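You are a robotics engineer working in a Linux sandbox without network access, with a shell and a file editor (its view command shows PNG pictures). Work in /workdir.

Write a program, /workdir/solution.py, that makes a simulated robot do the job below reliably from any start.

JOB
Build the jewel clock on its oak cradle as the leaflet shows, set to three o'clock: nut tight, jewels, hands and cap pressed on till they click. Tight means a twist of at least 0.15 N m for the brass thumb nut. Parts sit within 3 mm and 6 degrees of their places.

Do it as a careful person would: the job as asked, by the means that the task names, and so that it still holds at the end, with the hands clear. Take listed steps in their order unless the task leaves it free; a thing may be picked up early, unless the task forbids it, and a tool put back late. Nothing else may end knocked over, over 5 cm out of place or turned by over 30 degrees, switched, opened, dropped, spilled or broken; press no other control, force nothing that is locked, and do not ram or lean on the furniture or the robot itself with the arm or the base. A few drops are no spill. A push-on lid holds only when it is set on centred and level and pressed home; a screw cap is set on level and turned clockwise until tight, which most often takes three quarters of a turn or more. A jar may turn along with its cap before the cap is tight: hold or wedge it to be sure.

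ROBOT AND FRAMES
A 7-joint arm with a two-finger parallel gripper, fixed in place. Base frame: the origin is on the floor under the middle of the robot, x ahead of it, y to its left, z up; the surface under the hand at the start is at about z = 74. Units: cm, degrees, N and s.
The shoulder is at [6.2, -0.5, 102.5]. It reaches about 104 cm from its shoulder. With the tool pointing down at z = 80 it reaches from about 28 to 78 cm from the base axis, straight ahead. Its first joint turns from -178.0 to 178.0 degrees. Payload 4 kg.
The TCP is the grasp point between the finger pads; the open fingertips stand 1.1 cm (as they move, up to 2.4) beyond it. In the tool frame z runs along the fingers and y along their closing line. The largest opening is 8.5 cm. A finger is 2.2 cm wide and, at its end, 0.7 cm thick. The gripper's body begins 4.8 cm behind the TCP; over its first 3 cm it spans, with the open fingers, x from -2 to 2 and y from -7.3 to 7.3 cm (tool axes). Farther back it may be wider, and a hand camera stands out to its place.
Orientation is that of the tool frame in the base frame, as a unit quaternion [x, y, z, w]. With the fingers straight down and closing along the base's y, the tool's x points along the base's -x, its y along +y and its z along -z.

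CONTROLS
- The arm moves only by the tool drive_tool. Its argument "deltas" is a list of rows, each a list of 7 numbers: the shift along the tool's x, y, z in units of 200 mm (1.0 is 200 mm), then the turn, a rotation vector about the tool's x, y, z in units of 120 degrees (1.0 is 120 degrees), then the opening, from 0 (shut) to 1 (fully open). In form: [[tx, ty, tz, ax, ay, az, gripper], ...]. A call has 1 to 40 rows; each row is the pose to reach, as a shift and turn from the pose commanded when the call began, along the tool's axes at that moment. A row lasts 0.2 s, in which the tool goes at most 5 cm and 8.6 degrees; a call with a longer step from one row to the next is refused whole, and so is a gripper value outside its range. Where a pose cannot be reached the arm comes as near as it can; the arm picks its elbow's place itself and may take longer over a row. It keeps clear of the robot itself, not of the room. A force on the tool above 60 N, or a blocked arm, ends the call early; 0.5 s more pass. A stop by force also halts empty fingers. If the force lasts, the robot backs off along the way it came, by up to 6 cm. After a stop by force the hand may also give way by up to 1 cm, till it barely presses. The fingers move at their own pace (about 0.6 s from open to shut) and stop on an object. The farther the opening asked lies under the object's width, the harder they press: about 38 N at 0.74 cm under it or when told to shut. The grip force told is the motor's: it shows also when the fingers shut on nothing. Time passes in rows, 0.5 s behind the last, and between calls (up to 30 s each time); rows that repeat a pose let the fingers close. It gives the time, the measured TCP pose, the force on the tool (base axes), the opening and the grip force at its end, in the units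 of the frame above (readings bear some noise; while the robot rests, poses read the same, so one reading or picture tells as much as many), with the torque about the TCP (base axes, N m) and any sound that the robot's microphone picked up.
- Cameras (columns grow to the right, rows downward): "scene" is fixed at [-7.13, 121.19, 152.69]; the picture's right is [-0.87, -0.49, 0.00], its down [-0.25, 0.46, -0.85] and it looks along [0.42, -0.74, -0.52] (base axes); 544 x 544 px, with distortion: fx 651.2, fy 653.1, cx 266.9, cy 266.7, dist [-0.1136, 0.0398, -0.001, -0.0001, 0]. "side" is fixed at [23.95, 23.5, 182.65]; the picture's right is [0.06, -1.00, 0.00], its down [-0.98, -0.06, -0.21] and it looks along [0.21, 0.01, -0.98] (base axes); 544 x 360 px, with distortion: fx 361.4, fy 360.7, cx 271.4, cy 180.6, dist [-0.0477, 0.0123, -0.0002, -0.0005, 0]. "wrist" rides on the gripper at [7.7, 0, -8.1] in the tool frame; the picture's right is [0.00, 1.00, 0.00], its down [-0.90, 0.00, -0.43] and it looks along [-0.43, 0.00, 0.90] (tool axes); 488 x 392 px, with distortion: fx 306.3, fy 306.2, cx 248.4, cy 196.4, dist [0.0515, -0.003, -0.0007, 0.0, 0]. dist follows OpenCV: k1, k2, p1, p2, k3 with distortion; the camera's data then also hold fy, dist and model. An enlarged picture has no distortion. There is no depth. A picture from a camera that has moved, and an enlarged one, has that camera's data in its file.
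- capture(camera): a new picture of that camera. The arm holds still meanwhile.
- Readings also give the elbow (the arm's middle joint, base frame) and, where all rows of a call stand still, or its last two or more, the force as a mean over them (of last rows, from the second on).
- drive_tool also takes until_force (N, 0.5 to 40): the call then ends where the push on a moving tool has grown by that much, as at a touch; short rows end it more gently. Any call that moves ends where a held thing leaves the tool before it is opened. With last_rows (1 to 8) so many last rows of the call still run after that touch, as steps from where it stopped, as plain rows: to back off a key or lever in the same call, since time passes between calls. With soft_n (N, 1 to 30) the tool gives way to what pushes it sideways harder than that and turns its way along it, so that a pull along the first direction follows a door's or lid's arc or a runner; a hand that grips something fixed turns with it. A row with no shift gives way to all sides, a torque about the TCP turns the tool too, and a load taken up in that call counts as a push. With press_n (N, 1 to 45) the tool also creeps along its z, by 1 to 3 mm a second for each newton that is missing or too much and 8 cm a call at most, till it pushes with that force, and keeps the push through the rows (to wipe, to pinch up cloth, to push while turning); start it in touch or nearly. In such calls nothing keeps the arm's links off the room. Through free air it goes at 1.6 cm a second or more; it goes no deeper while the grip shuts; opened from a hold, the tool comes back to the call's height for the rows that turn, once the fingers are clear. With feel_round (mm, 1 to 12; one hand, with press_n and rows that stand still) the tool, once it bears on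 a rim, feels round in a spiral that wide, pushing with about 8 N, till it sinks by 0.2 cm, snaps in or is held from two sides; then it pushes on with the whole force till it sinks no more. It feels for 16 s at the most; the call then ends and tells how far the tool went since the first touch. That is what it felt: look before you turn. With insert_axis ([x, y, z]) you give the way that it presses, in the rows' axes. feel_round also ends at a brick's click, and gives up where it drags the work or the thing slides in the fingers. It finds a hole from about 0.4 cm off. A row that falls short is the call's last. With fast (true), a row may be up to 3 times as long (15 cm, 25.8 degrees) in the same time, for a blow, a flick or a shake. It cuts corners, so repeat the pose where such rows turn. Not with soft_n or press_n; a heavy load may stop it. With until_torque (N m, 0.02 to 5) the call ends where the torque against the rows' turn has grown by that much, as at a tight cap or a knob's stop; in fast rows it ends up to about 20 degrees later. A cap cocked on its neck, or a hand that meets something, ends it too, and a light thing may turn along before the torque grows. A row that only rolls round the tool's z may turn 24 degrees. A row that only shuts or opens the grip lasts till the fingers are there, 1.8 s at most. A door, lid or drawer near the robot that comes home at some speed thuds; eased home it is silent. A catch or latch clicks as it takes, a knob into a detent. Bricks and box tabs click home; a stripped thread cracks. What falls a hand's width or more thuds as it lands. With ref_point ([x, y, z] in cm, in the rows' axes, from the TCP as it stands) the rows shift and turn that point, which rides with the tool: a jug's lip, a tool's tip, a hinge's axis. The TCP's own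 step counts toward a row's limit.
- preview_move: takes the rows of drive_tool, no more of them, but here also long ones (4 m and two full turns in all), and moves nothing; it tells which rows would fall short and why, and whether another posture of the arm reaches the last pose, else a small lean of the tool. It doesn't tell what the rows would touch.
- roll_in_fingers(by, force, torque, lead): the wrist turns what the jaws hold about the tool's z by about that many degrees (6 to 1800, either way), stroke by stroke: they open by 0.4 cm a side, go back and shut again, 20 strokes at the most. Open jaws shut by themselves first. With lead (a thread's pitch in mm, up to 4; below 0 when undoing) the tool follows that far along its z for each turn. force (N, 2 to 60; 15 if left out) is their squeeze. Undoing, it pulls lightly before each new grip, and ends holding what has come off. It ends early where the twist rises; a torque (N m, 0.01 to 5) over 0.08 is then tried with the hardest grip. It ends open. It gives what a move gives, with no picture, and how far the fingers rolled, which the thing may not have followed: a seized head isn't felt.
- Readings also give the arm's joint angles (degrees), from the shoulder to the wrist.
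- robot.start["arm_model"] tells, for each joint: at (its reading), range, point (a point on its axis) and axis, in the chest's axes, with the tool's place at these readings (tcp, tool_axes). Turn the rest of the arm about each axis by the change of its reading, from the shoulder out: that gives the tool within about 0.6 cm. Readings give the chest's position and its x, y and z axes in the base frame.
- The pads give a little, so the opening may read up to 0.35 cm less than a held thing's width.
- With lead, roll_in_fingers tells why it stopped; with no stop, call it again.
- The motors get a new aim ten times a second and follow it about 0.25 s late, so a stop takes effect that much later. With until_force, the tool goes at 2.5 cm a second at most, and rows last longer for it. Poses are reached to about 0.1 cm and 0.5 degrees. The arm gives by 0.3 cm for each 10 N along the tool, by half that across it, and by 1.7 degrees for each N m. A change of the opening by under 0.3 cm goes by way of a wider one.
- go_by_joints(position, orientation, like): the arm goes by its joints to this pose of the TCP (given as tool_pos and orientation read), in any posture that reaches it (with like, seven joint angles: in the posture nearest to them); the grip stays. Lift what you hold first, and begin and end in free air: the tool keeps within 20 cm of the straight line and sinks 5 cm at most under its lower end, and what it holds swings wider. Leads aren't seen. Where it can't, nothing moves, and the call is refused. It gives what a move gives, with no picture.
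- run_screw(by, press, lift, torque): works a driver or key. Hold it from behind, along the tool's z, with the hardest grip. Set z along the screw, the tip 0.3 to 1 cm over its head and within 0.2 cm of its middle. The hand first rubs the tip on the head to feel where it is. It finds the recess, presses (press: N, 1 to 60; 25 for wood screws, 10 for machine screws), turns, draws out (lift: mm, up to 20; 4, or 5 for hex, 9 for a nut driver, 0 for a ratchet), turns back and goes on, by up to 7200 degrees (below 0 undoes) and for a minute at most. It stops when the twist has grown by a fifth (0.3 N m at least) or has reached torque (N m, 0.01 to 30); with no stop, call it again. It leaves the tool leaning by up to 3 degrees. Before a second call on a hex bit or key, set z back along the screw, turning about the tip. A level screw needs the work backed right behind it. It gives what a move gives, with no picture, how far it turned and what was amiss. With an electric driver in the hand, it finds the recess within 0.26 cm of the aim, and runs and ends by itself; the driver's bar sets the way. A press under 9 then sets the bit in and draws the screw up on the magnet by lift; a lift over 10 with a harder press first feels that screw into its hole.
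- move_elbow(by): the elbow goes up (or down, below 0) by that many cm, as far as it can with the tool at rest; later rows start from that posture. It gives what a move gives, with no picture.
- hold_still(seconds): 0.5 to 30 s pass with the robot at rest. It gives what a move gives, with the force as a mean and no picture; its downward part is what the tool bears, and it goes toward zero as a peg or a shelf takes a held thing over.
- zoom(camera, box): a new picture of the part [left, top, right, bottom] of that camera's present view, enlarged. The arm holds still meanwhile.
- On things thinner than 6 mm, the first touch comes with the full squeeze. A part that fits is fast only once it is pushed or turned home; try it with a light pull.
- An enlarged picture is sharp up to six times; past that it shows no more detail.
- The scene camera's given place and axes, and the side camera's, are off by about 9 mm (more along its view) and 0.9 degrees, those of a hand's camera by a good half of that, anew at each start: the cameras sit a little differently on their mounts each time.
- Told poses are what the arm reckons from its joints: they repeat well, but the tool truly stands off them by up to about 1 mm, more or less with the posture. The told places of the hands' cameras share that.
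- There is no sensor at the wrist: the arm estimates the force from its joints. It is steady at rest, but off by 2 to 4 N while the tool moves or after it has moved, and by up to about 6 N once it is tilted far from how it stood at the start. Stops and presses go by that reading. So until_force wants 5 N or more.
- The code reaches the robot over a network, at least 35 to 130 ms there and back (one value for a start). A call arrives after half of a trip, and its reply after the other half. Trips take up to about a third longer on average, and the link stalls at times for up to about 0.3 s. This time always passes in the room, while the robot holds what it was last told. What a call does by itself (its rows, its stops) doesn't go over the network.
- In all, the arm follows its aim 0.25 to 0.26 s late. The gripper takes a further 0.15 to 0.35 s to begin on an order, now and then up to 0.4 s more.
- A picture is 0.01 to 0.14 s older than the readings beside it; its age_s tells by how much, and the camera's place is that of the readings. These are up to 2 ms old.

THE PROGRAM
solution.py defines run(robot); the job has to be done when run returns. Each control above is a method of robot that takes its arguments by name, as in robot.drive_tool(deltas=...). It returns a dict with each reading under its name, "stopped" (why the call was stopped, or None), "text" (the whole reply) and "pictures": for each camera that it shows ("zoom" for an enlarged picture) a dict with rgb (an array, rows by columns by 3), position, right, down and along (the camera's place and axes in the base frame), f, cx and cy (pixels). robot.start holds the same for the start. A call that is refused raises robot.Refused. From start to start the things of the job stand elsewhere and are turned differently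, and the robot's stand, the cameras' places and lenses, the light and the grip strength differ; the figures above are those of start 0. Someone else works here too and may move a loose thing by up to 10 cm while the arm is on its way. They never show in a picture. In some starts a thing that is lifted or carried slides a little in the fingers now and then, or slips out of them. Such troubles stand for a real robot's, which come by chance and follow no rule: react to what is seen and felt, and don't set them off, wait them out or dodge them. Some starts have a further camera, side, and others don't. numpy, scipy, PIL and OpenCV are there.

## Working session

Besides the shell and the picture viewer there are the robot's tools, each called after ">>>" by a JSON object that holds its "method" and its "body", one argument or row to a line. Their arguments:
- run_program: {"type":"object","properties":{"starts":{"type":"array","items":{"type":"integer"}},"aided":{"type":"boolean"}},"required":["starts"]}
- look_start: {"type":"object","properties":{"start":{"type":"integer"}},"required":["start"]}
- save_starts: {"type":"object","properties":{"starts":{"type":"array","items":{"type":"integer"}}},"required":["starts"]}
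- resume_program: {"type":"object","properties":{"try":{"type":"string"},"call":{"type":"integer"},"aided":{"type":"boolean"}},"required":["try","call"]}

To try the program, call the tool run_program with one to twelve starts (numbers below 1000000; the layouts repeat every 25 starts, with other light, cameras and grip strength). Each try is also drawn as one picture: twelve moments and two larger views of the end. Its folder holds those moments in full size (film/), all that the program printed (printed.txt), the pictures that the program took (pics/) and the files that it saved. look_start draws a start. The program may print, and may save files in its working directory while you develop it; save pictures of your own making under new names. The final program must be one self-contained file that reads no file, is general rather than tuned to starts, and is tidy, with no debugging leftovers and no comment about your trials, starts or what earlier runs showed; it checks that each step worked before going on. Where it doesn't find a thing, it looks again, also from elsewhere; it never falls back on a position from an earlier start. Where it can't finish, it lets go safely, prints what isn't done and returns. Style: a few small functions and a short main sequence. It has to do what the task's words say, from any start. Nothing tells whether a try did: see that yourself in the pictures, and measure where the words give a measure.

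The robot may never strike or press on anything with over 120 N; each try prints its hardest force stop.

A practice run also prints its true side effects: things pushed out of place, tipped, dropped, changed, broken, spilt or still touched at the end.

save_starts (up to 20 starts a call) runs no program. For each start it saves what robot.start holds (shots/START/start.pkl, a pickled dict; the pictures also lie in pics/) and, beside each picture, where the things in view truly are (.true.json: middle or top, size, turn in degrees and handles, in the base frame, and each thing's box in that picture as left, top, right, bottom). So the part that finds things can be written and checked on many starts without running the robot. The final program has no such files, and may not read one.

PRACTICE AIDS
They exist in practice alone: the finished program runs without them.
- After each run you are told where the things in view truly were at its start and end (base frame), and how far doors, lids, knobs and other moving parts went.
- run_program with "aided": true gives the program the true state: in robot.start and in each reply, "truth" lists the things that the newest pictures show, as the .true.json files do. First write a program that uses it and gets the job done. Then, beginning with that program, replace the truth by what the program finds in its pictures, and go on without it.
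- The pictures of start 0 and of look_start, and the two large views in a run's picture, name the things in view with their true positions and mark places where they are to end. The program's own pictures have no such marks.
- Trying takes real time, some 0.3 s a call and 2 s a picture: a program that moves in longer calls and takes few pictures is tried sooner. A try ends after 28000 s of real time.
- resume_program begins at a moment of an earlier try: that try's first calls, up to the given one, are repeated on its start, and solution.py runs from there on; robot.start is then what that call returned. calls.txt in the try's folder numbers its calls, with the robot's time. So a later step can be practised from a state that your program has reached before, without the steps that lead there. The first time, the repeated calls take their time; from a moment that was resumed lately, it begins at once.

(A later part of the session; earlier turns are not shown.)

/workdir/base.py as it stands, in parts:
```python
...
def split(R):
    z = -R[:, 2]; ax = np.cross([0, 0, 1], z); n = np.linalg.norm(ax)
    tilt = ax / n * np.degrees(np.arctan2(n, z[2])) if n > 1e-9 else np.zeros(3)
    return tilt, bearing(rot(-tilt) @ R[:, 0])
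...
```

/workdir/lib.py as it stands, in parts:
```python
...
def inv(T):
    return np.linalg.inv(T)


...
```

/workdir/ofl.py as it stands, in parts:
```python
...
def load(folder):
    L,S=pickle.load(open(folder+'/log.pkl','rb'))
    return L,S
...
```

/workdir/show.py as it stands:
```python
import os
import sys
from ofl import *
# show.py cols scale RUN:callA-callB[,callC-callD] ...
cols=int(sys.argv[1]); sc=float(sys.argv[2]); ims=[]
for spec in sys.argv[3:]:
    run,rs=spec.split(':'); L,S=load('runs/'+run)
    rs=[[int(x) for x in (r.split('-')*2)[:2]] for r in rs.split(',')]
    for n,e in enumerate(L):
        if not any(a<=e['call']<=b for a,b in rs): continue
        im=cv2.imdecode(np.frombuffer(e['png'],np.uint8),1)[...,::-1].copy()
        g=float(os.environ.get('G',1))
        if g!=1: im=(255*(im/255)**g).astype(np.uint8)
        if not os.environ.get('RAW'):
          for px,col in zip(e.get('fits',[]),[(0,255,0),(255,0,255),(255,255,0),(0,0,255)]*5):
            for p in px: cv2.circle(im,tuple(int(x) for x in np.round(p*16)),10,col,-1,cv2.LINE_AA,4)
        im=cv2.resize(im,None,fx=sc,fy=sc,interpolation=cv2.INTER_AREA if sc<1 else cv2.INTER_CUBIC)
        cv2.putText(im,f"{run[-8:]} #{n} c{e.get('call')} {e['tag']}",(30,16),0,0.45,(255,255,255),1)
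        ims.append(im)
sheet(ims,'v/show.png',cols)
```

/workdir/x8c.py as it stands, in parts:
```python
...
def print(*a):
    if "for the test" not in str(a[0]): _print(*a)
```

```bash
cd /workdir && G=0.75 python3 show.py 4 0.72 036_start38:829-832 036_start38:920-926 036_start44:679-682 036_start46:90-92 036_start49:747-747 036_start49:791-793; python3 - <<'E'
import pickle,re
def dump(run,a,b):
    L,S=pickle.load(open(f'runs/{run}/log.pkl','rb')); print(run)
    for c in S['calls']:
        if a<=c[0]<=b and c[1]!='zoom':
            d=dict(l.split(': ',1) for l in c[3].split('\n') if ': ' in l)
            print(c[0],c[1],c[2] if c[1]!='drive_tool' else '',d.get('tool_pos'),d.get('joint angles'),d.get('elbow'),[l[:150] for l in c[3].split('\n') if 'short' in l or 'stopped' in l or 'limit' in l or 'could' in l])
dump('036_start49',805,875); dump('036_start38',885,897)
E
```

```text
036_start49
805 drive_tool  [56.12, -6.65, 89.6] [137.2, -48.0, 119.2, 88.7, 43.8, 69.7, -26.8] [29.71, -19.87, 131.11] []
807 drive_tool  [56.1, -6.66, 89.67] [137.1, -47.9, 119.2, 88.8, 43.8, 69.7, -26.8] [29.58, -19.9, 131.12] []
808 move_elbow {'by': 20} [56.14, -6.66, 89.64] [157.2, -35.8, 159.7, 87.9, 13.8, 58.7, -2.3] [29.2, -7.8, 136.81] []
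809 drive_tool  [56.32, 4.97, 89.7] [159.9, -39.5, 141.1, 88.3, 26.8, 61.8, -26.3] [31.4, -7.51, 135.21] []
811 drive_tool  [56.32, 4.94, 89.71] [159.8, -39.4, 141.1, 88.3, 26.8, 61.8, -26.3] [31.4, -7.51, 135.21] []
812 move_elbow {'by': 20} [56.32, 4.93, 89.69] [171.4, -35.5, 161.6, 87.9, 12.3, 58.6, -14.1] [30.19, -1.91, 136.89] []
813 drive_tool  [57.51, -1.18, 82.39] [154.8, -46.5, 143.5, 90.7, 32.5, 53.7, -13.9] [34.1, -11.41, 131.7] []
815 drive_tool  [57.56, -1.2, 79.68] [155.1, -49.3, 144.4, 91.5, 34.4, 50.9, -14.6] [35.38, -11.79, 130.19] []
816 drive_tool  [57.52, -1.28, 77.41] [154.5, -52.0, 143.3, 92.3, 38.3, 49.1, -17.6] [36.4, -12.7, 128.72] []
817 drive_tool  [57.53, -1.26, 77.49] [154.4, -51.9, 143.2, 92.3, 38.3, 49.1, -17.5] [36.4, -12.7, 128.72] []
818 drive_tool  [57.49, -1.15, 79.9] [153.5, -49.9, 141.3, 91.6, 37.0, 52.1, -16.8] [35.31, -12.69, 129.89] []
819 drive_tool  [57.5, -1.27, 83.25] [152.1, -47.3, 138.7, 90.3, 35.4, 56.3, -15.5] [33.82, -12.91, 131.29] []
820 move_elbow {'by': 20} [57.5, -1.19, 83.17] [166.9, -41.5, 165.4, 89.7, 12.3, 50.4, 3.1] [33.51, -4.48, 134.1] []
821 drive_tool  [65.37, -1.45, 81.39] [160.5, -54.9, 147.2, 71.7, 30.3, 61.9, -17.9] [38.79, -9.79, 126.9] []
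822 drive_tool  [65.42, -1.41, 77.49] [159.2, -59.1, 144.4, 73.1, 35.8, 58.9, -21.5] [40.2, -11.11, 124.38] []
823 drive_tool  [65.4, -1.41, 77.49] [159.3, -59.1, 144.4, 73.1, 35.8, 59.0, -21.5] [40.2, -11.11, 124.38] []
824 drive_tool  [65.4, -1.41, 77.49] [159.3, -59.1, 144.4, 73.0, 35.8, 59.0, -21.5] [40.2, -11.11, 124.38] []
825 drive_tool  [65.42, -1.47, 80.08] [158.7, -57.2, 143.0, 72.2, 35.2, 61.8, -21.0] [39.41, -11.22, 125.61] []
826 drive_tool  [65.43, -1.4, 83.09] [158.7, -54.7, 142.7, 71.1, 33.2, 64.7, -19.8] [38.41, -10.78, 127.12] []
827 move_elbow {'by': 20} [65.43, -1.4, 83.08] [173.5, -49.8, 174.3, 70.3, 5.0, 60.0, -1.2] [38.1, -1.91, 129.71] []
828 drive_tool  [64.09, -7.04, 89.69] [158.6, -46.3, 155.2, 68.7, 19.0, 68.9, -5.0] [34.81, -9.39, 131.79] []
830 drive_tool  [64.09, -7.04, 89.68] [158.6, -46.3, 155.2, 68.7, 19.0, 68.9, -5.0] [34.81, -9.39, 131.79] []
831 move_elbow {'by': 20} [64.1, -7.03, 89.71] [163.4, -44.9, 165.3, 68.5, 11.2, 67.8, 0.2] [34.9, -6.71, 132.4] []
832 drive_tool  [64.3, 4.53, 89.59] [163.6, -49.4, 140.6, 69.1, 30.5, 71.6, -23.6] [36.9, -7.29, 130.2] []
834 drive_tool  [64.3, 4.52, 89.61] [163.6, -49.4, 140.7, 69.1, 30.4, 71.6, -23.6] [36.8, -7.31, 130.2] []
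835 move_elbow {'by': 20} [64.26, 4.55, 89.56] [169.3, -46.5, 153.8, 69.0, 20.1, 68.9, -16.9] [36.09, -3.91, 131.7] []
836 drive_tool  [65.44, -1.46, 82.51] [150.7, -64.0, 118.7, 71.4, 55.0, 74.5, 94.5] [39.5, -17.1, 121.49] []
838 drive_tool  [65.54, -1.38, 79.78] [150.9, -66.2, 119.7, 72.5, 56.8, 72.0, 93.4] [40.2, -17.3, 120.0] []
839 drive_tool  [65.52, -1.41, 77.5] [150.9, -68.0, 120.5, 73.2, 58.4, 70.1, 92.5] [40.71, -17.49, 118.69] []
840 drive_tool  [65.52, -1.42, 77.5] [150.9, -68.1, 120.5, 73.3, 58.4, 70.1, 92.5] [40.71, -17.6, 118.69] []
841 drive_tool  [65.53, -1.38, 80.08] [150.7, -66.2, 119.0, 72.4, 57.1, 72.7, 93.2] [40.1, -17.38, 119.99] []
842 drive_tool  [65.49, -1.41, 83.4] [150.6, -63.3, 118.4, 71.2, 54.5, 75.1, 94.7] [39.29, -17.01, 121.9] []
843 move_elbow {'by': 20} [65.49, -1.37, 83.36] [170.2, -50.2, 167.4, 70.0, 11.3, 60.9, 121.1] [38.1, -3.7, 129.51] []
844 drive_tool  [59.59, 24.65, 87.23] [175.5, -61.6, 113.7, 70.1, 54.8, 80.2, -79.0] [42.69, -1.5, 123.01] []
847 drive_tool  [59.6, 24.75, 85.83] [175.3, -64.3, 110.7, 71.2, 59.6, 81.1, -81.8] [43.6, -1.71, 121.3] []
848 drive_tool  [59.6, 24.71, 83.95] [175.2, -65.6, 111.5, 72.3, 60.6, 79.3, -82.5] [44.08, -1.8, 120.39] ["stopped in row 12: the force on the tool changed by as much as was asked; the commanded pose now lies on the row's line, as far along as the tool got"]
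849 drive_tool  [59.67, 24.76, 83.94] [175.6, -65.5, 111.7, 72.1, 60.8, 79.5, -82.7] [44.01, -1.49, 120.39] []
850 drive_tool  [59.6, 24.71, 86.29] [175.5, -63.8, 110.7, 71.0, 59.5, 81.6, -81.8] [43.51, -1.49, 121.61] []
851 drive_tool  [59.6, 24.73, 86.3] [175.6, -63.8, 110.7, 70.9, 59.5, 81.7, -81.8] [43.51, -1.49, 121.61] []
852 move_elbow {'by': 20} [59.6, 24.73, 86.29] [175.6, -63.8, 110.7, 70.9, 59.5, 81.7, -81.8] [43.51, -1.49, 121.61] []
853 drive_tool  [60.77, 18.99, 95.39] [168.3, -61.3, 98.6, 65.5, 60.4, 94.5, -28.1] [42.11, -6.21, 123.3] []
855 drive_tool  [60.77, 19.0, 95.39] [168.3, -61.2, 98.6, 65.5, 60.4, 94.5, -28.2] [42.11, -6.21, 123.3] []
856 move_elbow {'by': 20} [60.78, 19.02, 95.43] [174.3, -48.8, 128.4, 65.1, 36.5, 81.5, -15.6] [37.31, -1.59, 130.6] []
857 drive_tool  [57.56, 25.98, 95.42] [175.4, -62.7, 95.3, 66.0, 62.9, 96.2, -37.2] [43.12, -1.7, 122.3] ['out of reach, approached as far as the arm can: row 5 (row 5: joint 1 at its end (1 is at the shoulder); short by 3.7 cm and 0.0 degrees)']
858 drive_tool  [57.58, 25.96, 95.44] [175.4, -62.7, 95.4, 66.0, 62.8, 96.2, -37.1] [43.11, -1.7, 122.4] []
859 drive_tool  [57.57, 25.96, 95.44] [175.4, -62.7, 95.4, 66.0, 62.8, 96.2, -37.1] [43.11, -1.7, 122.4] []
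860 drive_tool  [57.57, 25.96, 95.44] [175.4, -62.7, 95.4, 66.0, 62.8, 96.2, -37.1] [43.09, -1.69, 122.3] []
861 drive_tool  [57.57, 25.96, 95.44] [175.4, -62.7, 95.4, 66.0, 62.8, 96.2, -37.1] [43.09, -1.69, 122.3] []
862 move_elbow {'by': 20} [57.57, 25.96, 95.44] [175.4, -62.7, 95.4, 66.0, 62.8, 96.2, -37.1] [43.09, -1.69, 122.3] []
863 drive_tool  [47.67, 13.46, 106.18] [133.2, -45.7, 65.4, 109.7, 62.0, 78.5, -58.2] [27.0, -20.98, 132.29] []
865 drive_tool  [41.6, 25.38, 106.27] [149.2, -42.9, 67.1, 109.5, 59.7, 75.8, -56.1] [30.7, -13.61, 133.71] []
867 drive_tool  [64.66, 16.31, 106.75] [170.5, -56.6, 93.0, 46.8, 63.8, 105.3, -16.5] [40.5, -4.59, 126.2] []
869 drive_tool  [64.67, 16.31, 106.76] [170.5, -56.6, 93.0, 46.7, 63.8, 105.4, -16.4] [40.5, -4.48, 126.21] []
870 move_elbow {'by': 20} [64.68, 16.32, 106.79] [174.0, -46.8, 123.8, 46.4, 38.3, 95.3, -7.1] [36.3, -1.6, 131.6] []
871 drive_tool  [62.08, 21.96, 106.79] [175.3, -54.5, 96.6, 49.5, 60.1, 103.0, -22.9] [39.9, -1.5, 127.5] ['out of reach, approached as far as the arm can: row 4 (row 4: joint 1 at its end (1 is at the shoulder); short by 1.6 cm and 0.0 degrees)']
872 drive_tool  [62.09, 21.96, 106.82] [175.3, -54.4, 96.7, 49.4, 60.0, 103.0, -22.8] [39.81, -1.5, 127.48] []
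873 drive_tool  [62.09, 21.96, 106.82] [175.3, -54.4, 96.7, 49.4, 60.0, 103.0, -22.8] [39.81, -1.5, 127.48] []
874 drive_tool  [62.08, 21.96, 106.81] [175.3, -54.4, 96.7, 49.4, 60.0, 103.0, -22.8] [39.81, -1.5, 127.48] []
875 drive_tool  [62.09, 21.96, 106.81] [175.3, -54.4, 96.7, 49.4, 60.0, 103.0, -22.8] [39.81, -1.5, 127.48] []
036_start38
885 drive_tool  [32.91, 6.5, 106.18] [63.5, -28.6, 25.8, 126.5, 26.5, 58.2, -34.6] [-2.29, -18.1, 139.61] []
887 drive_tool  [50.89, -4.15, 106.3] [97.7, -6.1, 99.9, 108.1, 9.2, 45.4, -6.7] [7.79, -3.6, 144.4] []
889 drive_tool  [68.58, 3.93, 106.29] [148.9, -35.4, 120.8, 76.8, 41.3, 60.6, -26.0] [27.29, -11.1, 137.08] []
891 drive_tool  [56.04, 18.74, 106.12] [150.1, -25.2, 110.3, 94.7, 36.3, 54.4, -28.2] [21.8, -7.49, 140.8] []
893 drive_tool  [54.01, 29.03, 98.82] [175.2, -57.7, 92.2, 74.4, 62.7, 92.6, -35.2] [41.19, -1.68, 125.49] ['out of reach, approached as far as the arm can: row 6 (row 6: joint 1 at its end (1 is at the shoulder); short by 0.3 cm and 1.0 degrees)']
894 drive_tool  [54.02, 29.02, 98.78] [175.3, -57.7, 92.2, 74.4, 62.7, 92.6, -35.2] [41.19, -1.68, 125.49] []
895 drive_tool  [54.03, 29.02, 98.79] [175.2, -57.7, 92.2, 74.4, 62.7, 92.6, -35.2] [41.19, -1.68, 125.49] []
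896 drive_tool  [54.02, 29.02, 98.78] [175.3, -57.7, 92.2, 74.4, 62.7, 92.6, -35.2] [41.19, -1.68, 125.49] []
897 drive_tool  [54.02, 29.02, 98.78] [175.3, -57.7, 92.2, 74.4, 62.7, 92.6, -35.2] [41.19, -1.68, 125.49] []
```

View /workdir/v/show.png

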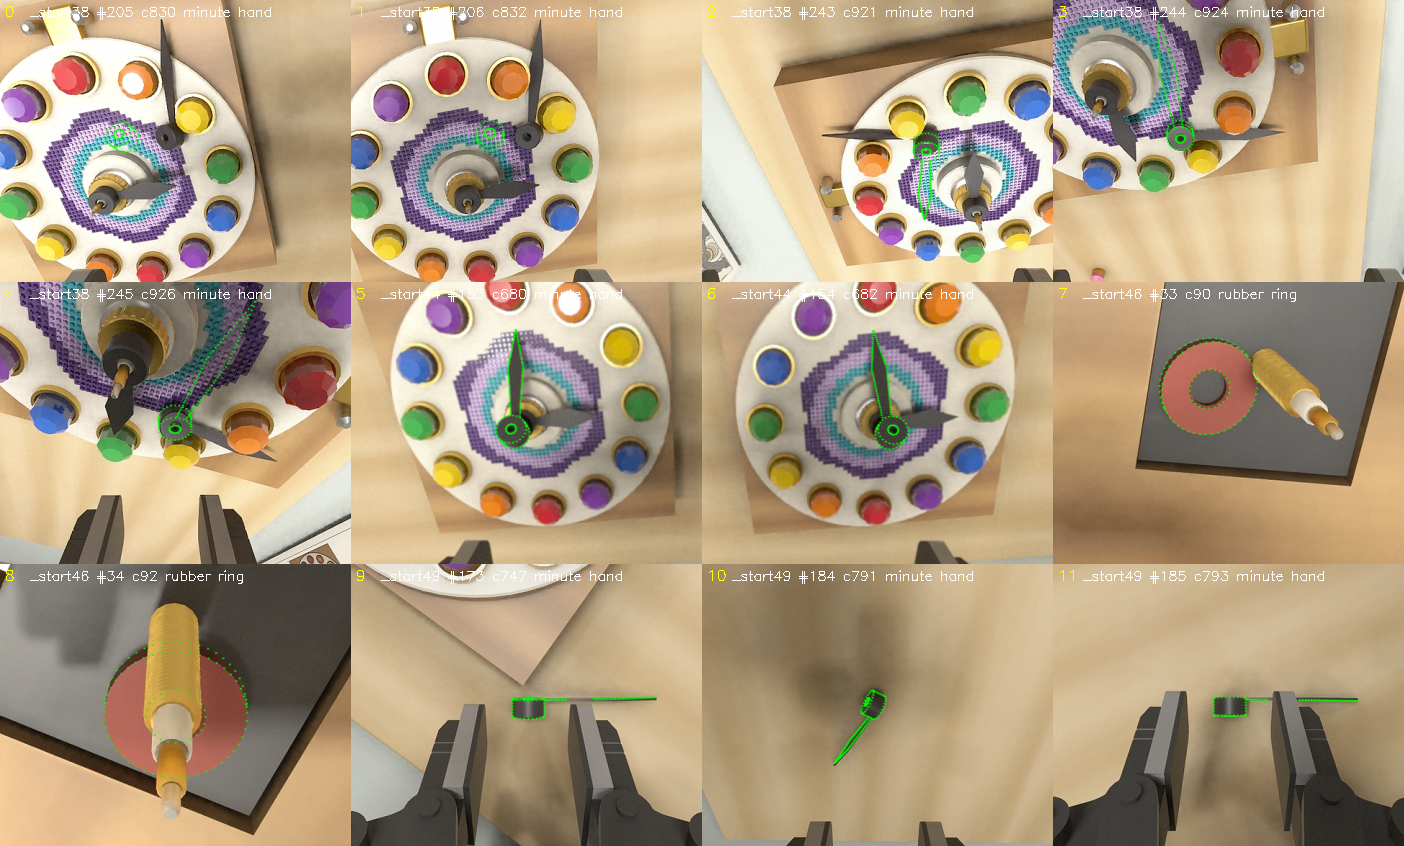

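```bash
cd /workdir && cat > t32.py <<'E'
import pickle,glob,json,numpy as np
for r in sorted(glob.glob('runs/03[1356]_*')):
    L,S=pickle.load(open(r+'/log.pkl','rb')); J=[]
    F=S['ck'][min(S['ck'])]['bench']['frame'] if 'ck' in S else None
    prev=None
    for c in S['calls']:
        d=dict(l.split(': ',1) for l in c[3].split('\n') if ': ' in l)
        if 'joint angles' in d:
            p=np.array(json.loads(d['tool_pos'])); j=json.loads(d['joint angles']); J.append((c[0],*j,np.degrees(np.arctan2(p[1],p[0]-6))))
            if 'left the tool' in c[3]:
                name=S['ck'][max(k for k in S['ck'] if k<=c[0])]['name']
                print('   SLIP',r[5:],c[0],name,'from',(np.linalg.inv(F)@np.r_[prev,1])[:3].round(1),'at',(np.linalg.inv(F)@np.r_[p,1])[:3].round(1),[l[:60] for l in c[3].split('\n') if 'left the' in l])
            prev=p
    J=np.array(J); big=J[abs(J[:,3])>85]; d=J[:,1]-J[:,8]
    print(r[5:],'J1',J[:,1].min(),J[:,1].max(),'J1-az',d.min().round(),d.max().round(),'J2min',J[:,2].min(),'J3',J[:,3].min(),J[:,3].max(),'n>85',len(big),big[:,0].astype(int)[[0,-1]] if len(big) else '','mirror',((J[:,2]<0)&(abs(J[:,3])>85)).sum())
E
python3 t32.py
```

```text
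031_start26 J1 -25.1 83.4 J1-az -51.0 57.0 J2min -28.5 J3 -60.5 80.5 n>85 0  mirror 0
031_start28 J1 -22.2 78.6 J1-az -26.0 72.0 J2min -29.7 J3 -60.2 78.3 n>85 0  mirror 0
031_start29 J1 2.9 97.6 J1-az -32.0 57.0 J2min -31.7 J3 -62.4 78.7 n>85 0  mirror 0
031_start30 J1 -31.1 101.7 J1-az -46.0 71.0 J2min -23.1 J3 -57.4 74.7 n>85 0  mirror 0
031_start31 J1 -27.2 72.5 J1-az -28.0 72.0 J2min -39.8 J3 -61.2 79.3 n>85 0  mirror 0
031_start32 J1 -0.9 132.5 J1-az -52.0 69.0 J2min -21.5 J3 -59.3 76.3 n>85 0  mirror 0
   SLIP 031_start35 92 next face from [ 7.  27.5  3. ] at [ 6.  23.4  6.9] ['stopped in row 7: the held thing left the tool; the commande']
031_start35 J1 0.5 93.9 J1-az -24.0 29.0 J2min -22.4 J3 -59.2 75.6 n>85 0  mirror 0
   SLIP 031_start37 546 next minute hand from [-14.6 -35.5   2.5] at [-0.  -0.8  9.6] ['stopped in row 19: the held thing left the tool; the command']
031_start37 J1 -0.8 102.6 J1-az -27.0 72.0 J2min -22.0 J3 -59.4 75.8 n>85 0  mirror 0
033_start25 J1 -25.5 60.6 J1-az -31.0 54.0 J2min -45.4 J3 -59.7 91.8 n>85 17 [165 339] mirror 0
033_start33 J1 -44.4 58.1 J1-az -29.0 37.0 J2min -33.8 J3 -58.4 92.2 n>85 16 [162 336] mirror 0
033_start36 J1 -60.6 126.3 J1-az -81.0 72.0 J2min -30.9 J3 -57.7 90.3 n>85 13 [155 310] mirror 0
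   SLIP 033_start51 390 next red jewel at 12 from [ 10.4 -33.2   3.1] at [ 7.8 -9.2  6.4] ['stopped in row 13: the held thing left the tool; the command']
033_start51 J1 4.6 87.9 J1-az -51.0 36.0 J2min -28.8 J3 -57.0 87.5 n>85 22 [188 359] mirror 0
033_start54 J1 8.0 123.6 J1-az -29.0 86.0 J2min -31.4 J3 -57.5 131.5 n>85 15 [158 673] mirror 0
033_start56 J1 -38.2 84.1 J1-az -30.0 72.0 J2min -47.3 J3 -57.3 87.2 n>85 20 [212 383] mirror 0
035_start13 J1 -1.3 73.8 J1-az -46.0 35.0 J2min -30.4 J3 -57.3 89.1 n>85 14 [154 309] mirror 0
035_start14 J1 -23.9 54.4 J1-az -29.0 49.0 J2min -42.0 J3 -56.6 92.5 n>85 24 [164 337] mirror 0
035_start15 J1 6.4 102.5 J1-az -49.0 68.0 J2min -28.0 J3 -53.7 85.0 n>85 0  mirror 0
035_start16 J1 -54.8 87.0 J1-az -64.0 36.0 J2min -30.3 J3 -58.8 88.6 n>85 21 [155 327] mirror 0
035_start17 J1 19.5 97.3 J1-az -24.0 45.0 J2min -21.3 J3 -30.5 49.1 n>85 0  mirror 0
035_start18 J1 4.5 85.6 J1-az -29.0 36.0 J2min -38.1 J3 -57.4 90.3 n>85 11 [207 380] mirror 0
035_start19 J1 -0.9 88.8 J1-az -31.0 31.0 J2min -21.7 J3 -56.7 88.9 n>85 3 [173 175] mirror 0
035_start20 J1 -16.9 138.2 J1-az -56.0 65.0 J2min -30.7 J3 -57.7 88.9 n>85 13 [158 313] mirror 0
035_start21 J1 2.3 136.8 J1-az -33.0 68.0 J2min -22.6 J3 -56.4 83.2 n>85 0  mirror 0
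035_start22 J1 4.5 81.2 J1-az -37.0 24.0 J2min -13.3 J3 -53.3 81.3 n>85 0  mirror 0
035_start23 J1 17.0 49.6 J1-az -31.0 -4.0 J2min 1.1 J3 -39.6 -11.0 n>85 0  mirror 0
035_start24 J1 -44.3 56.9 J1-az -28.0 40.0 J2min -29.6 J3 -57.6 88.7 n>85 3 [160 162] mirror 0
036_start38 J1 -4.9 175.3 J1-az -58.0 145.0 J2min -57.7 J3 -57.8 120.8 n>85 25 [204 898] mirror 9
036_start39 J1 -67.2 52.1 J1-az -54.0 63.0 J2min -34.0 J3 -58.8 92.1 n>85 8 [152 240] mirror 0
036_start40 J1 -4.3 100.9 J1-az -34.0 71.0 J2min -23.1 J3 -56.0 85.2 n>85 2 [173 174] mirror 0
036_start41 J1 -55.6 127.8 J1-az -65.0 59.0 J2min -30.8 J3 -56.4 87.7 n>85 23 [154 326] mirror 0
036_start42 J1 5.6 97.8 J1-az -34.0 38.0 J2min -21.1 J3 -55.5 83.2 n>85 0  mirror 0
036_start43 J1 3.1 88.6 J1-az -27.0 36.0 J2min -30.7 J3 -56.7 92.2 n>85 25 [173 347] mirror 0
   SLIP 036_start44 608 next hour hand from [ -0.2 -39.3   2.8] at [ 0.2 -1.2  9.9] ['stopped in row 20: the held thing left the tool; the command']
036_start44 J1 1.4 83.4 J1-az -35.0 37.0 J2min -27.2 J3 -56.7 86.4 n>85 2 [197 198] mirror 0
   SLIP 036_start45 108 next face from [ 8.2 32.2  2.8] at [ 7.1 27.9  8.9] ['stopped in row 8: the held thing left the tool; the commande']
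036_start45 J1 -10.2 130.2 J1-az -33.0 66.0 J2min -29.3 J3 -57.1 89.1 n>85 19 [196 351] mirror 0
036_start46 J1 21.9 75.0 J1-az -27.0 25.0 J2min -22.5 J3 -31.6 41.6 n>85 0  mirror 0
036_start47 J1 -0.6 122.7 J1-az -31.0 58.0 J2min -13.0 J3 -55.1 82.5 n>85 0  mirror 0
036_start48 J1 9.2 78.7 J1-az -23.0 24.0 J2min -14.6 J3 -54.7 83.3 n>85 0  mirror 0
036_start49 J1 -31.4 175.7 J1-az -49.0 175.0 J2min -68.1 J3 -57.1 174.3 n>85 141 [ 173 1003] mirror 138
```

```bash
cd /workdir && ls && wc -l src/*
```

```text
base.py
cache
dev.py
e1.py
e2.py
e3.py
e4.py
e5.py
ed.py
elb.py
fin.py
final.py
geo.py
head.txt
hv.py
js.py
jt.py
lib.py
mk.sh
mont.py
ofl.py
old
pics
pp.sh
runs
sb.py
sb2.py
shots
show.py
solution.py
src
st.py
start0
sv.py
t1.py
t10.py
t11.py
t12.py
t13.py
t14.py
t15.py
t16.py
t17.py
t18.py
t19.py
t2.py
t20.py
t21.py
t22.py
t23.py
t24.py
t25.py
t26.py
t27.py
t28.py
t29.py
t3.py
t30.py
t31.py
t32.py
t4.py
t5.py
t6.py
t7.py
t8.py
t9.py
v
x0.py
x1.py
x2.py
x3.py
x4.py
x5.py
x6.py
x7.py
x8.py
x8b.py
x8c.py
x9.py
xt.py
xx.py
  120 src/a_geo.py
   51 src/b_models.py
  136 src/c_vision.py
  201 src/d_arm.py
   76 src/e_setup.py
  110 src/f_survey.py
   71 src/g_parts.py
  335 src/h_bench.py
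  183 src/i_grasp.py
  235 src/j_fit.py
  111 src/k_main.py
   67 src/z_dev.py
 1696 total
```

```bash
cd /workdir && cat src/d_arm.py
```

```text
# ---------------------------------------------------------------- the arm

class Trouble(Exception):
    """A step did not work."""


class Miss(Trouble):
    """The fingers did not get hold of a part."""


class Impasse(Exception):
    """The job cannot go on."""


SHOULDER = np.array([6.0, 0.0, 102.5])
UPPER_ARM, FOREARM, WRIST_TO_TCP, FULL_OPENING = 42.1, 31.4, 31.0, 8.5


def azimuth(point):
    return bearing(point - SHOULDER)


def pointing(at, heading, lean=0.0):
    """A downward tool pose with the camera on the side of heading and the fingers leaning that way."""
    return pose(at, heading * Z) @ pose(turn=-lean * Y) @ pose(turn=180 * X)


def tilt_and_heading(T):
    """The tool's tilt from straight down, and its heading counted from the direction away from the robot."""
    tilt = swing(-Z, T[:3, 2])
    return tilt, wrap(bearing(apply(pose(turn=-tilt), T[:3, 0])) - azimuth(T[:3, 3]))


def reach_to(T):
    return apply(T, -WRIST_TO_TCP * Z) - SHOULDER


def elbow_of(T):
    """Where the elbow will stand: about in the fingers' plane, and giving way a little to the hand's heading."""
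    line = reach_to(T)
    along = (norm(line) ** 2 + UPPER_ARM ** 2 - FOREARM ** 2) / (2 * norm(line))
    out = apply(pose(turn=unit(line) * tilt_and_heading(T)[1] / 4), unit(np.cross(line, np.cross(line, T[:3, 2]))))
    return SHOULDER + unit(line) * along + out * np.sqrt(max(0, UPPER_ARM ** 2 - along ** 2))


def reachable(T):
    """Whether the arm gets to this pose with room to its joint limits."""
    if not 28 < norm(reach_to(T)) < 72.3 or abs(tilt_and_heading(T)[1]) > 160:
        return False
    return norm(swing(SHOULDER + reach_to(T) - elbow_of(T), T[:3, 2])) < 108


def workable(T):
    """Whether the arm gets to this pose and can lift straight up from it."""
    return reachable(T) and reachable(nudged(T, 7 * Z))


def drawn_in(T):
    """The pose, moved toward the robot if it lies past the arm's full stretch."""
    line = reach_to(T)
    return nudged(T, -max(0, norm(line[:2]) - np.sqrt(72.8 ** 2 - line[2] ** 2)) * toward(bearing(line)))


def line_to(start, goal, step=4.6):
    """Poses along the straight line; the hand turns the way that keeps the wrist off its limit."""
    (tilt0, heading0), (tilt1, heading1) = tilt_and_heading(start), tilt_and_heading(goal)
    first, last = azimuth(start[:3, 3]), azimuth(goal[:3, 3])
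    turn, line = heading1 - heading0 + wrap(last - first), (goal - start)[:3, 3]
    count = int(max(norm(line) / step, np.hypot(turn, norm(tilt1 - tilt0)) / 7.0)) + 1
    return [nudged(pointing(start[:3, 3] + k * line, first + heading0 + k * turn), turn=tilt0 + k * (tilt1 - tilt0))
            for k in np.arange(1, count + 1) / count]


class Arm:
    def __init__(self, robot):
        self.robot, self.reply, self.opening, self.settled = robot, robot.start, FULL_OPENING, 0
        self.at = self.reading()
        self.mount, self.fix = inv(self.at) @ camera_pose(robot.start["pictures"]["wrist"]), np.eye(4)
        self.snaps = self.pops = 0  # how many catches were heard to take and to let go
        self.strength, self.knocks = 1, 0  # the hardest grip so far, and how often a free move was stopped

    def reading(self):
        return pose(self.reply["tool_pos"], Rotation.from_quat(self.reply["orientation"]).as_rotvec(degrees=True))

    @property
    def width(self):
        return self.reply["grip_width"]

    def ask(self, control, **arguments):
        try:
            reply = getattr(self.robot, control)(**arguments)
        except self.robot.Refused as refusal:
            raise Trouble(f"the robot refused a call ({refusal})") from refusal
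        heard = " ".join(line for line in reply["text"].splitlines() if line.startswith("heard"))
        self.snaps += heard.count("snap")
        self.pops += heard.count("pop")
        return reply

    def note(self, reply, meant=None, in_touch=False):
        """Keeps track of the commanded pose: readings are noisy, so in free air they only trim it."""
        self.reply, self.strength = reply, max(self.strength, reply["gripper_force"])
        told = self.reading()
        if meant is not None and in_touch and not reply["stopped"]:
            self.at = meant
        elif meant is None or reply["stopped"] or norm((told - meant)[:3, 3]) > 0.3 or norm(turn_of(told @ inv(meant))) > 1.2:
            self.at, self.settled = told, 1
        else:
            self.settled += 1
            gain = max(0.15, 1 / self.settled)
            self.at = nudged(meant, gain * (told - meant)[:3, 3], gain * turn_of(told @ inv(meant)))

    def send(self, steps, meant, **options):
        """Drives through (shift, turn) steps in the tool's axes; returns whether a touch ended the call."""
        rows = [[*map(float, shift / 20), *map(float, turn / 120), float(self.opening / FULL_OPENING)] for shift, turn in steps]
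        reply = self.ask("drive_tool", deltas=rows, **options)
        if not options and not reply["stopped"] and norm(reply["tool_pos"] - meant[:3, 3]) > 0.2:
            reply = self.ask("drive_tool", deltas=[[0] * 6 + rows[-1][6:]])  # lets the arm catch up
        self.note(reply, None if "press_n" in options else meant, bool(options))
        if "left the tool" in reply["text"]:
            raise Trouble("it slipped out of the fingers")
        if reply["stopped"] and not options:
            self.knocks += 1
            raise (Trouble if self.knocks < 3 else Impasse)("the arm met something")
        return bool(reply["stopped"])

    def drive(self, poses, **options):
        steps = [inv(self.at) @ T for T in poses]
        return self.send([(S[:3, 3], turn_of(S)) for S in steps], poses[-1], **options)

    def move(self, *goals, step=4.6, **options):
        goals = [drawn_in(goal) for goal in goals]
        poses = [T for start, goal in zip((self.at, *goals), goals) for T in line_to(start, goal, step)]
        while poses:
            turned = [k for k, T in enumerate(poses[:40]) if norm(turn_of(inv(self.at) @ T)) > 165]
            count = turned[0] if turned else 40
            if self.drive(poses[:count], **options):
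                return True
            poses = poses[count:]
        return False

    def roll(self, angle, step=23.0):
        """Turns about the fingers' line, clockwise when they point down."""
        angles = np.linspace(0, angle, int(abs(angle) / step) + 2)[1:]
        self.send([(0 * Z, a * Z) for a in angles], self.at @ pose(turn=angle * Z))

    def grip(self, opening):
        self.opening = opening
        self.drive([self.at] * 2)

    def unwind(self, goal):
        """Goes by the joints to the plain elbow-up posture."""
        like = [azimuth(goal[:3, 3]), 20, 0, 85, 0, 70, tilt_and_heading(goal)[1]]
        self.note(self.ask("go_by_joints", position=goal[:3, 3].tolist(), like=[float(a) for a in like],
                           orientation=Rotation.from_matrix(goal[:3, :3]).as_quat().tolist()))

    def sags(self):
        """Whether the elbow has swung aside; under a leaning hand that is as it should be."""
        return abs(self.reply["joint angles"][2]) > 35 and norm(tilt_and_heading(self.at)[0]) < 20

    def is_wound_up(self):
        """Whether the wrist has flipped over or stands at a limit."""
        twist, bend, roll = self.reply["joint angles"][4:]
        return abs(twist) > 90 and bend < 0 or max(abs(twist), abs(roll)) > 173

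    def straighten(self, middle):
        """In free air, brings the arm back to its plain posture; it unwinds high over the bench's middle."""
        if self.is_wound_up():
            spot = SHOULDER + 50 * toward(azimuth(middle))
            over = nudged(self.at, spot - self.at[:3, 3], wrap(azimuth(spot) - azimuth(self.at[:3, 3])) * Z)
            self.move(nudged(self.at, 5 * Z), over); trace("UNWIND", self.reply["joint angles"])
            self.unwind(pointing(spot + 3 * Z, azimuth(spot))); trace("unwound", self.reply["joint angles"])
        elif self.sags():
            self.note(self.ask("move_elbow", by=20))

    def picture(self, point=None, half=None):
        """A picture reaching half cm above and below the point, or the whole view."""
        wrist = self.robot.start["pictures"]["wrist"]
        size = np.array(wrist["rgb"].shape[1::-1], float)
        middle, reach = size / 2, size / 2
        if point is not None:
            q = apply(inv(self.at @ self.mount @ self.fix), point)
            reach = reach * np.clip(half / q[2] * wrist["f"] / reach[1], 1 / 6, 1)
            middle = np.clip(q[:2] / q[2] * wrist["f"] + (wrist["cx"], wrist["cy"]), reach, size - reach)
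        reply = self.ask("zoom", camera="wrist", box=[*map(float, middle - reach), *map(float, middle + reach)])
        view = View(reply["pictures"]["zoom"], self.mount, self.fix, self.width)
        if self.fix[0, 3]:  # once calibrated, a picture tells the tool's pose better than a reading
            self.at = nudged(self.at, 0.6 * (view.tool - self.at)[:3, 3], 0.3 * turn_of(view.tool @ inv(self.at)))
            self.settled = 5
        return view

    def viewpoint(self, point, distance, heading=0.0, lean=0.0, aside=0.0, slant=18.0):
        """A pose from which the camera sees the point, slant degrees off the fingers' line and aside cm to one side."""
        sight = distance * np.array([-np.sin(np.radians(slant)), 0, np.cos(np.radians(slant))]) + aside * Y
        for extra in range(0, 50, 5):
            T = nudged(pointing(point, azimuth(point) + heading, lean), turn=-extra * toward(azimuth(point) + 90))
            T = T @ pose(-sight - (self.mount @ self.fix)[:3, 3])
            if reachable(T):
                return T
        raise Trouble("a place is out of sight")
```

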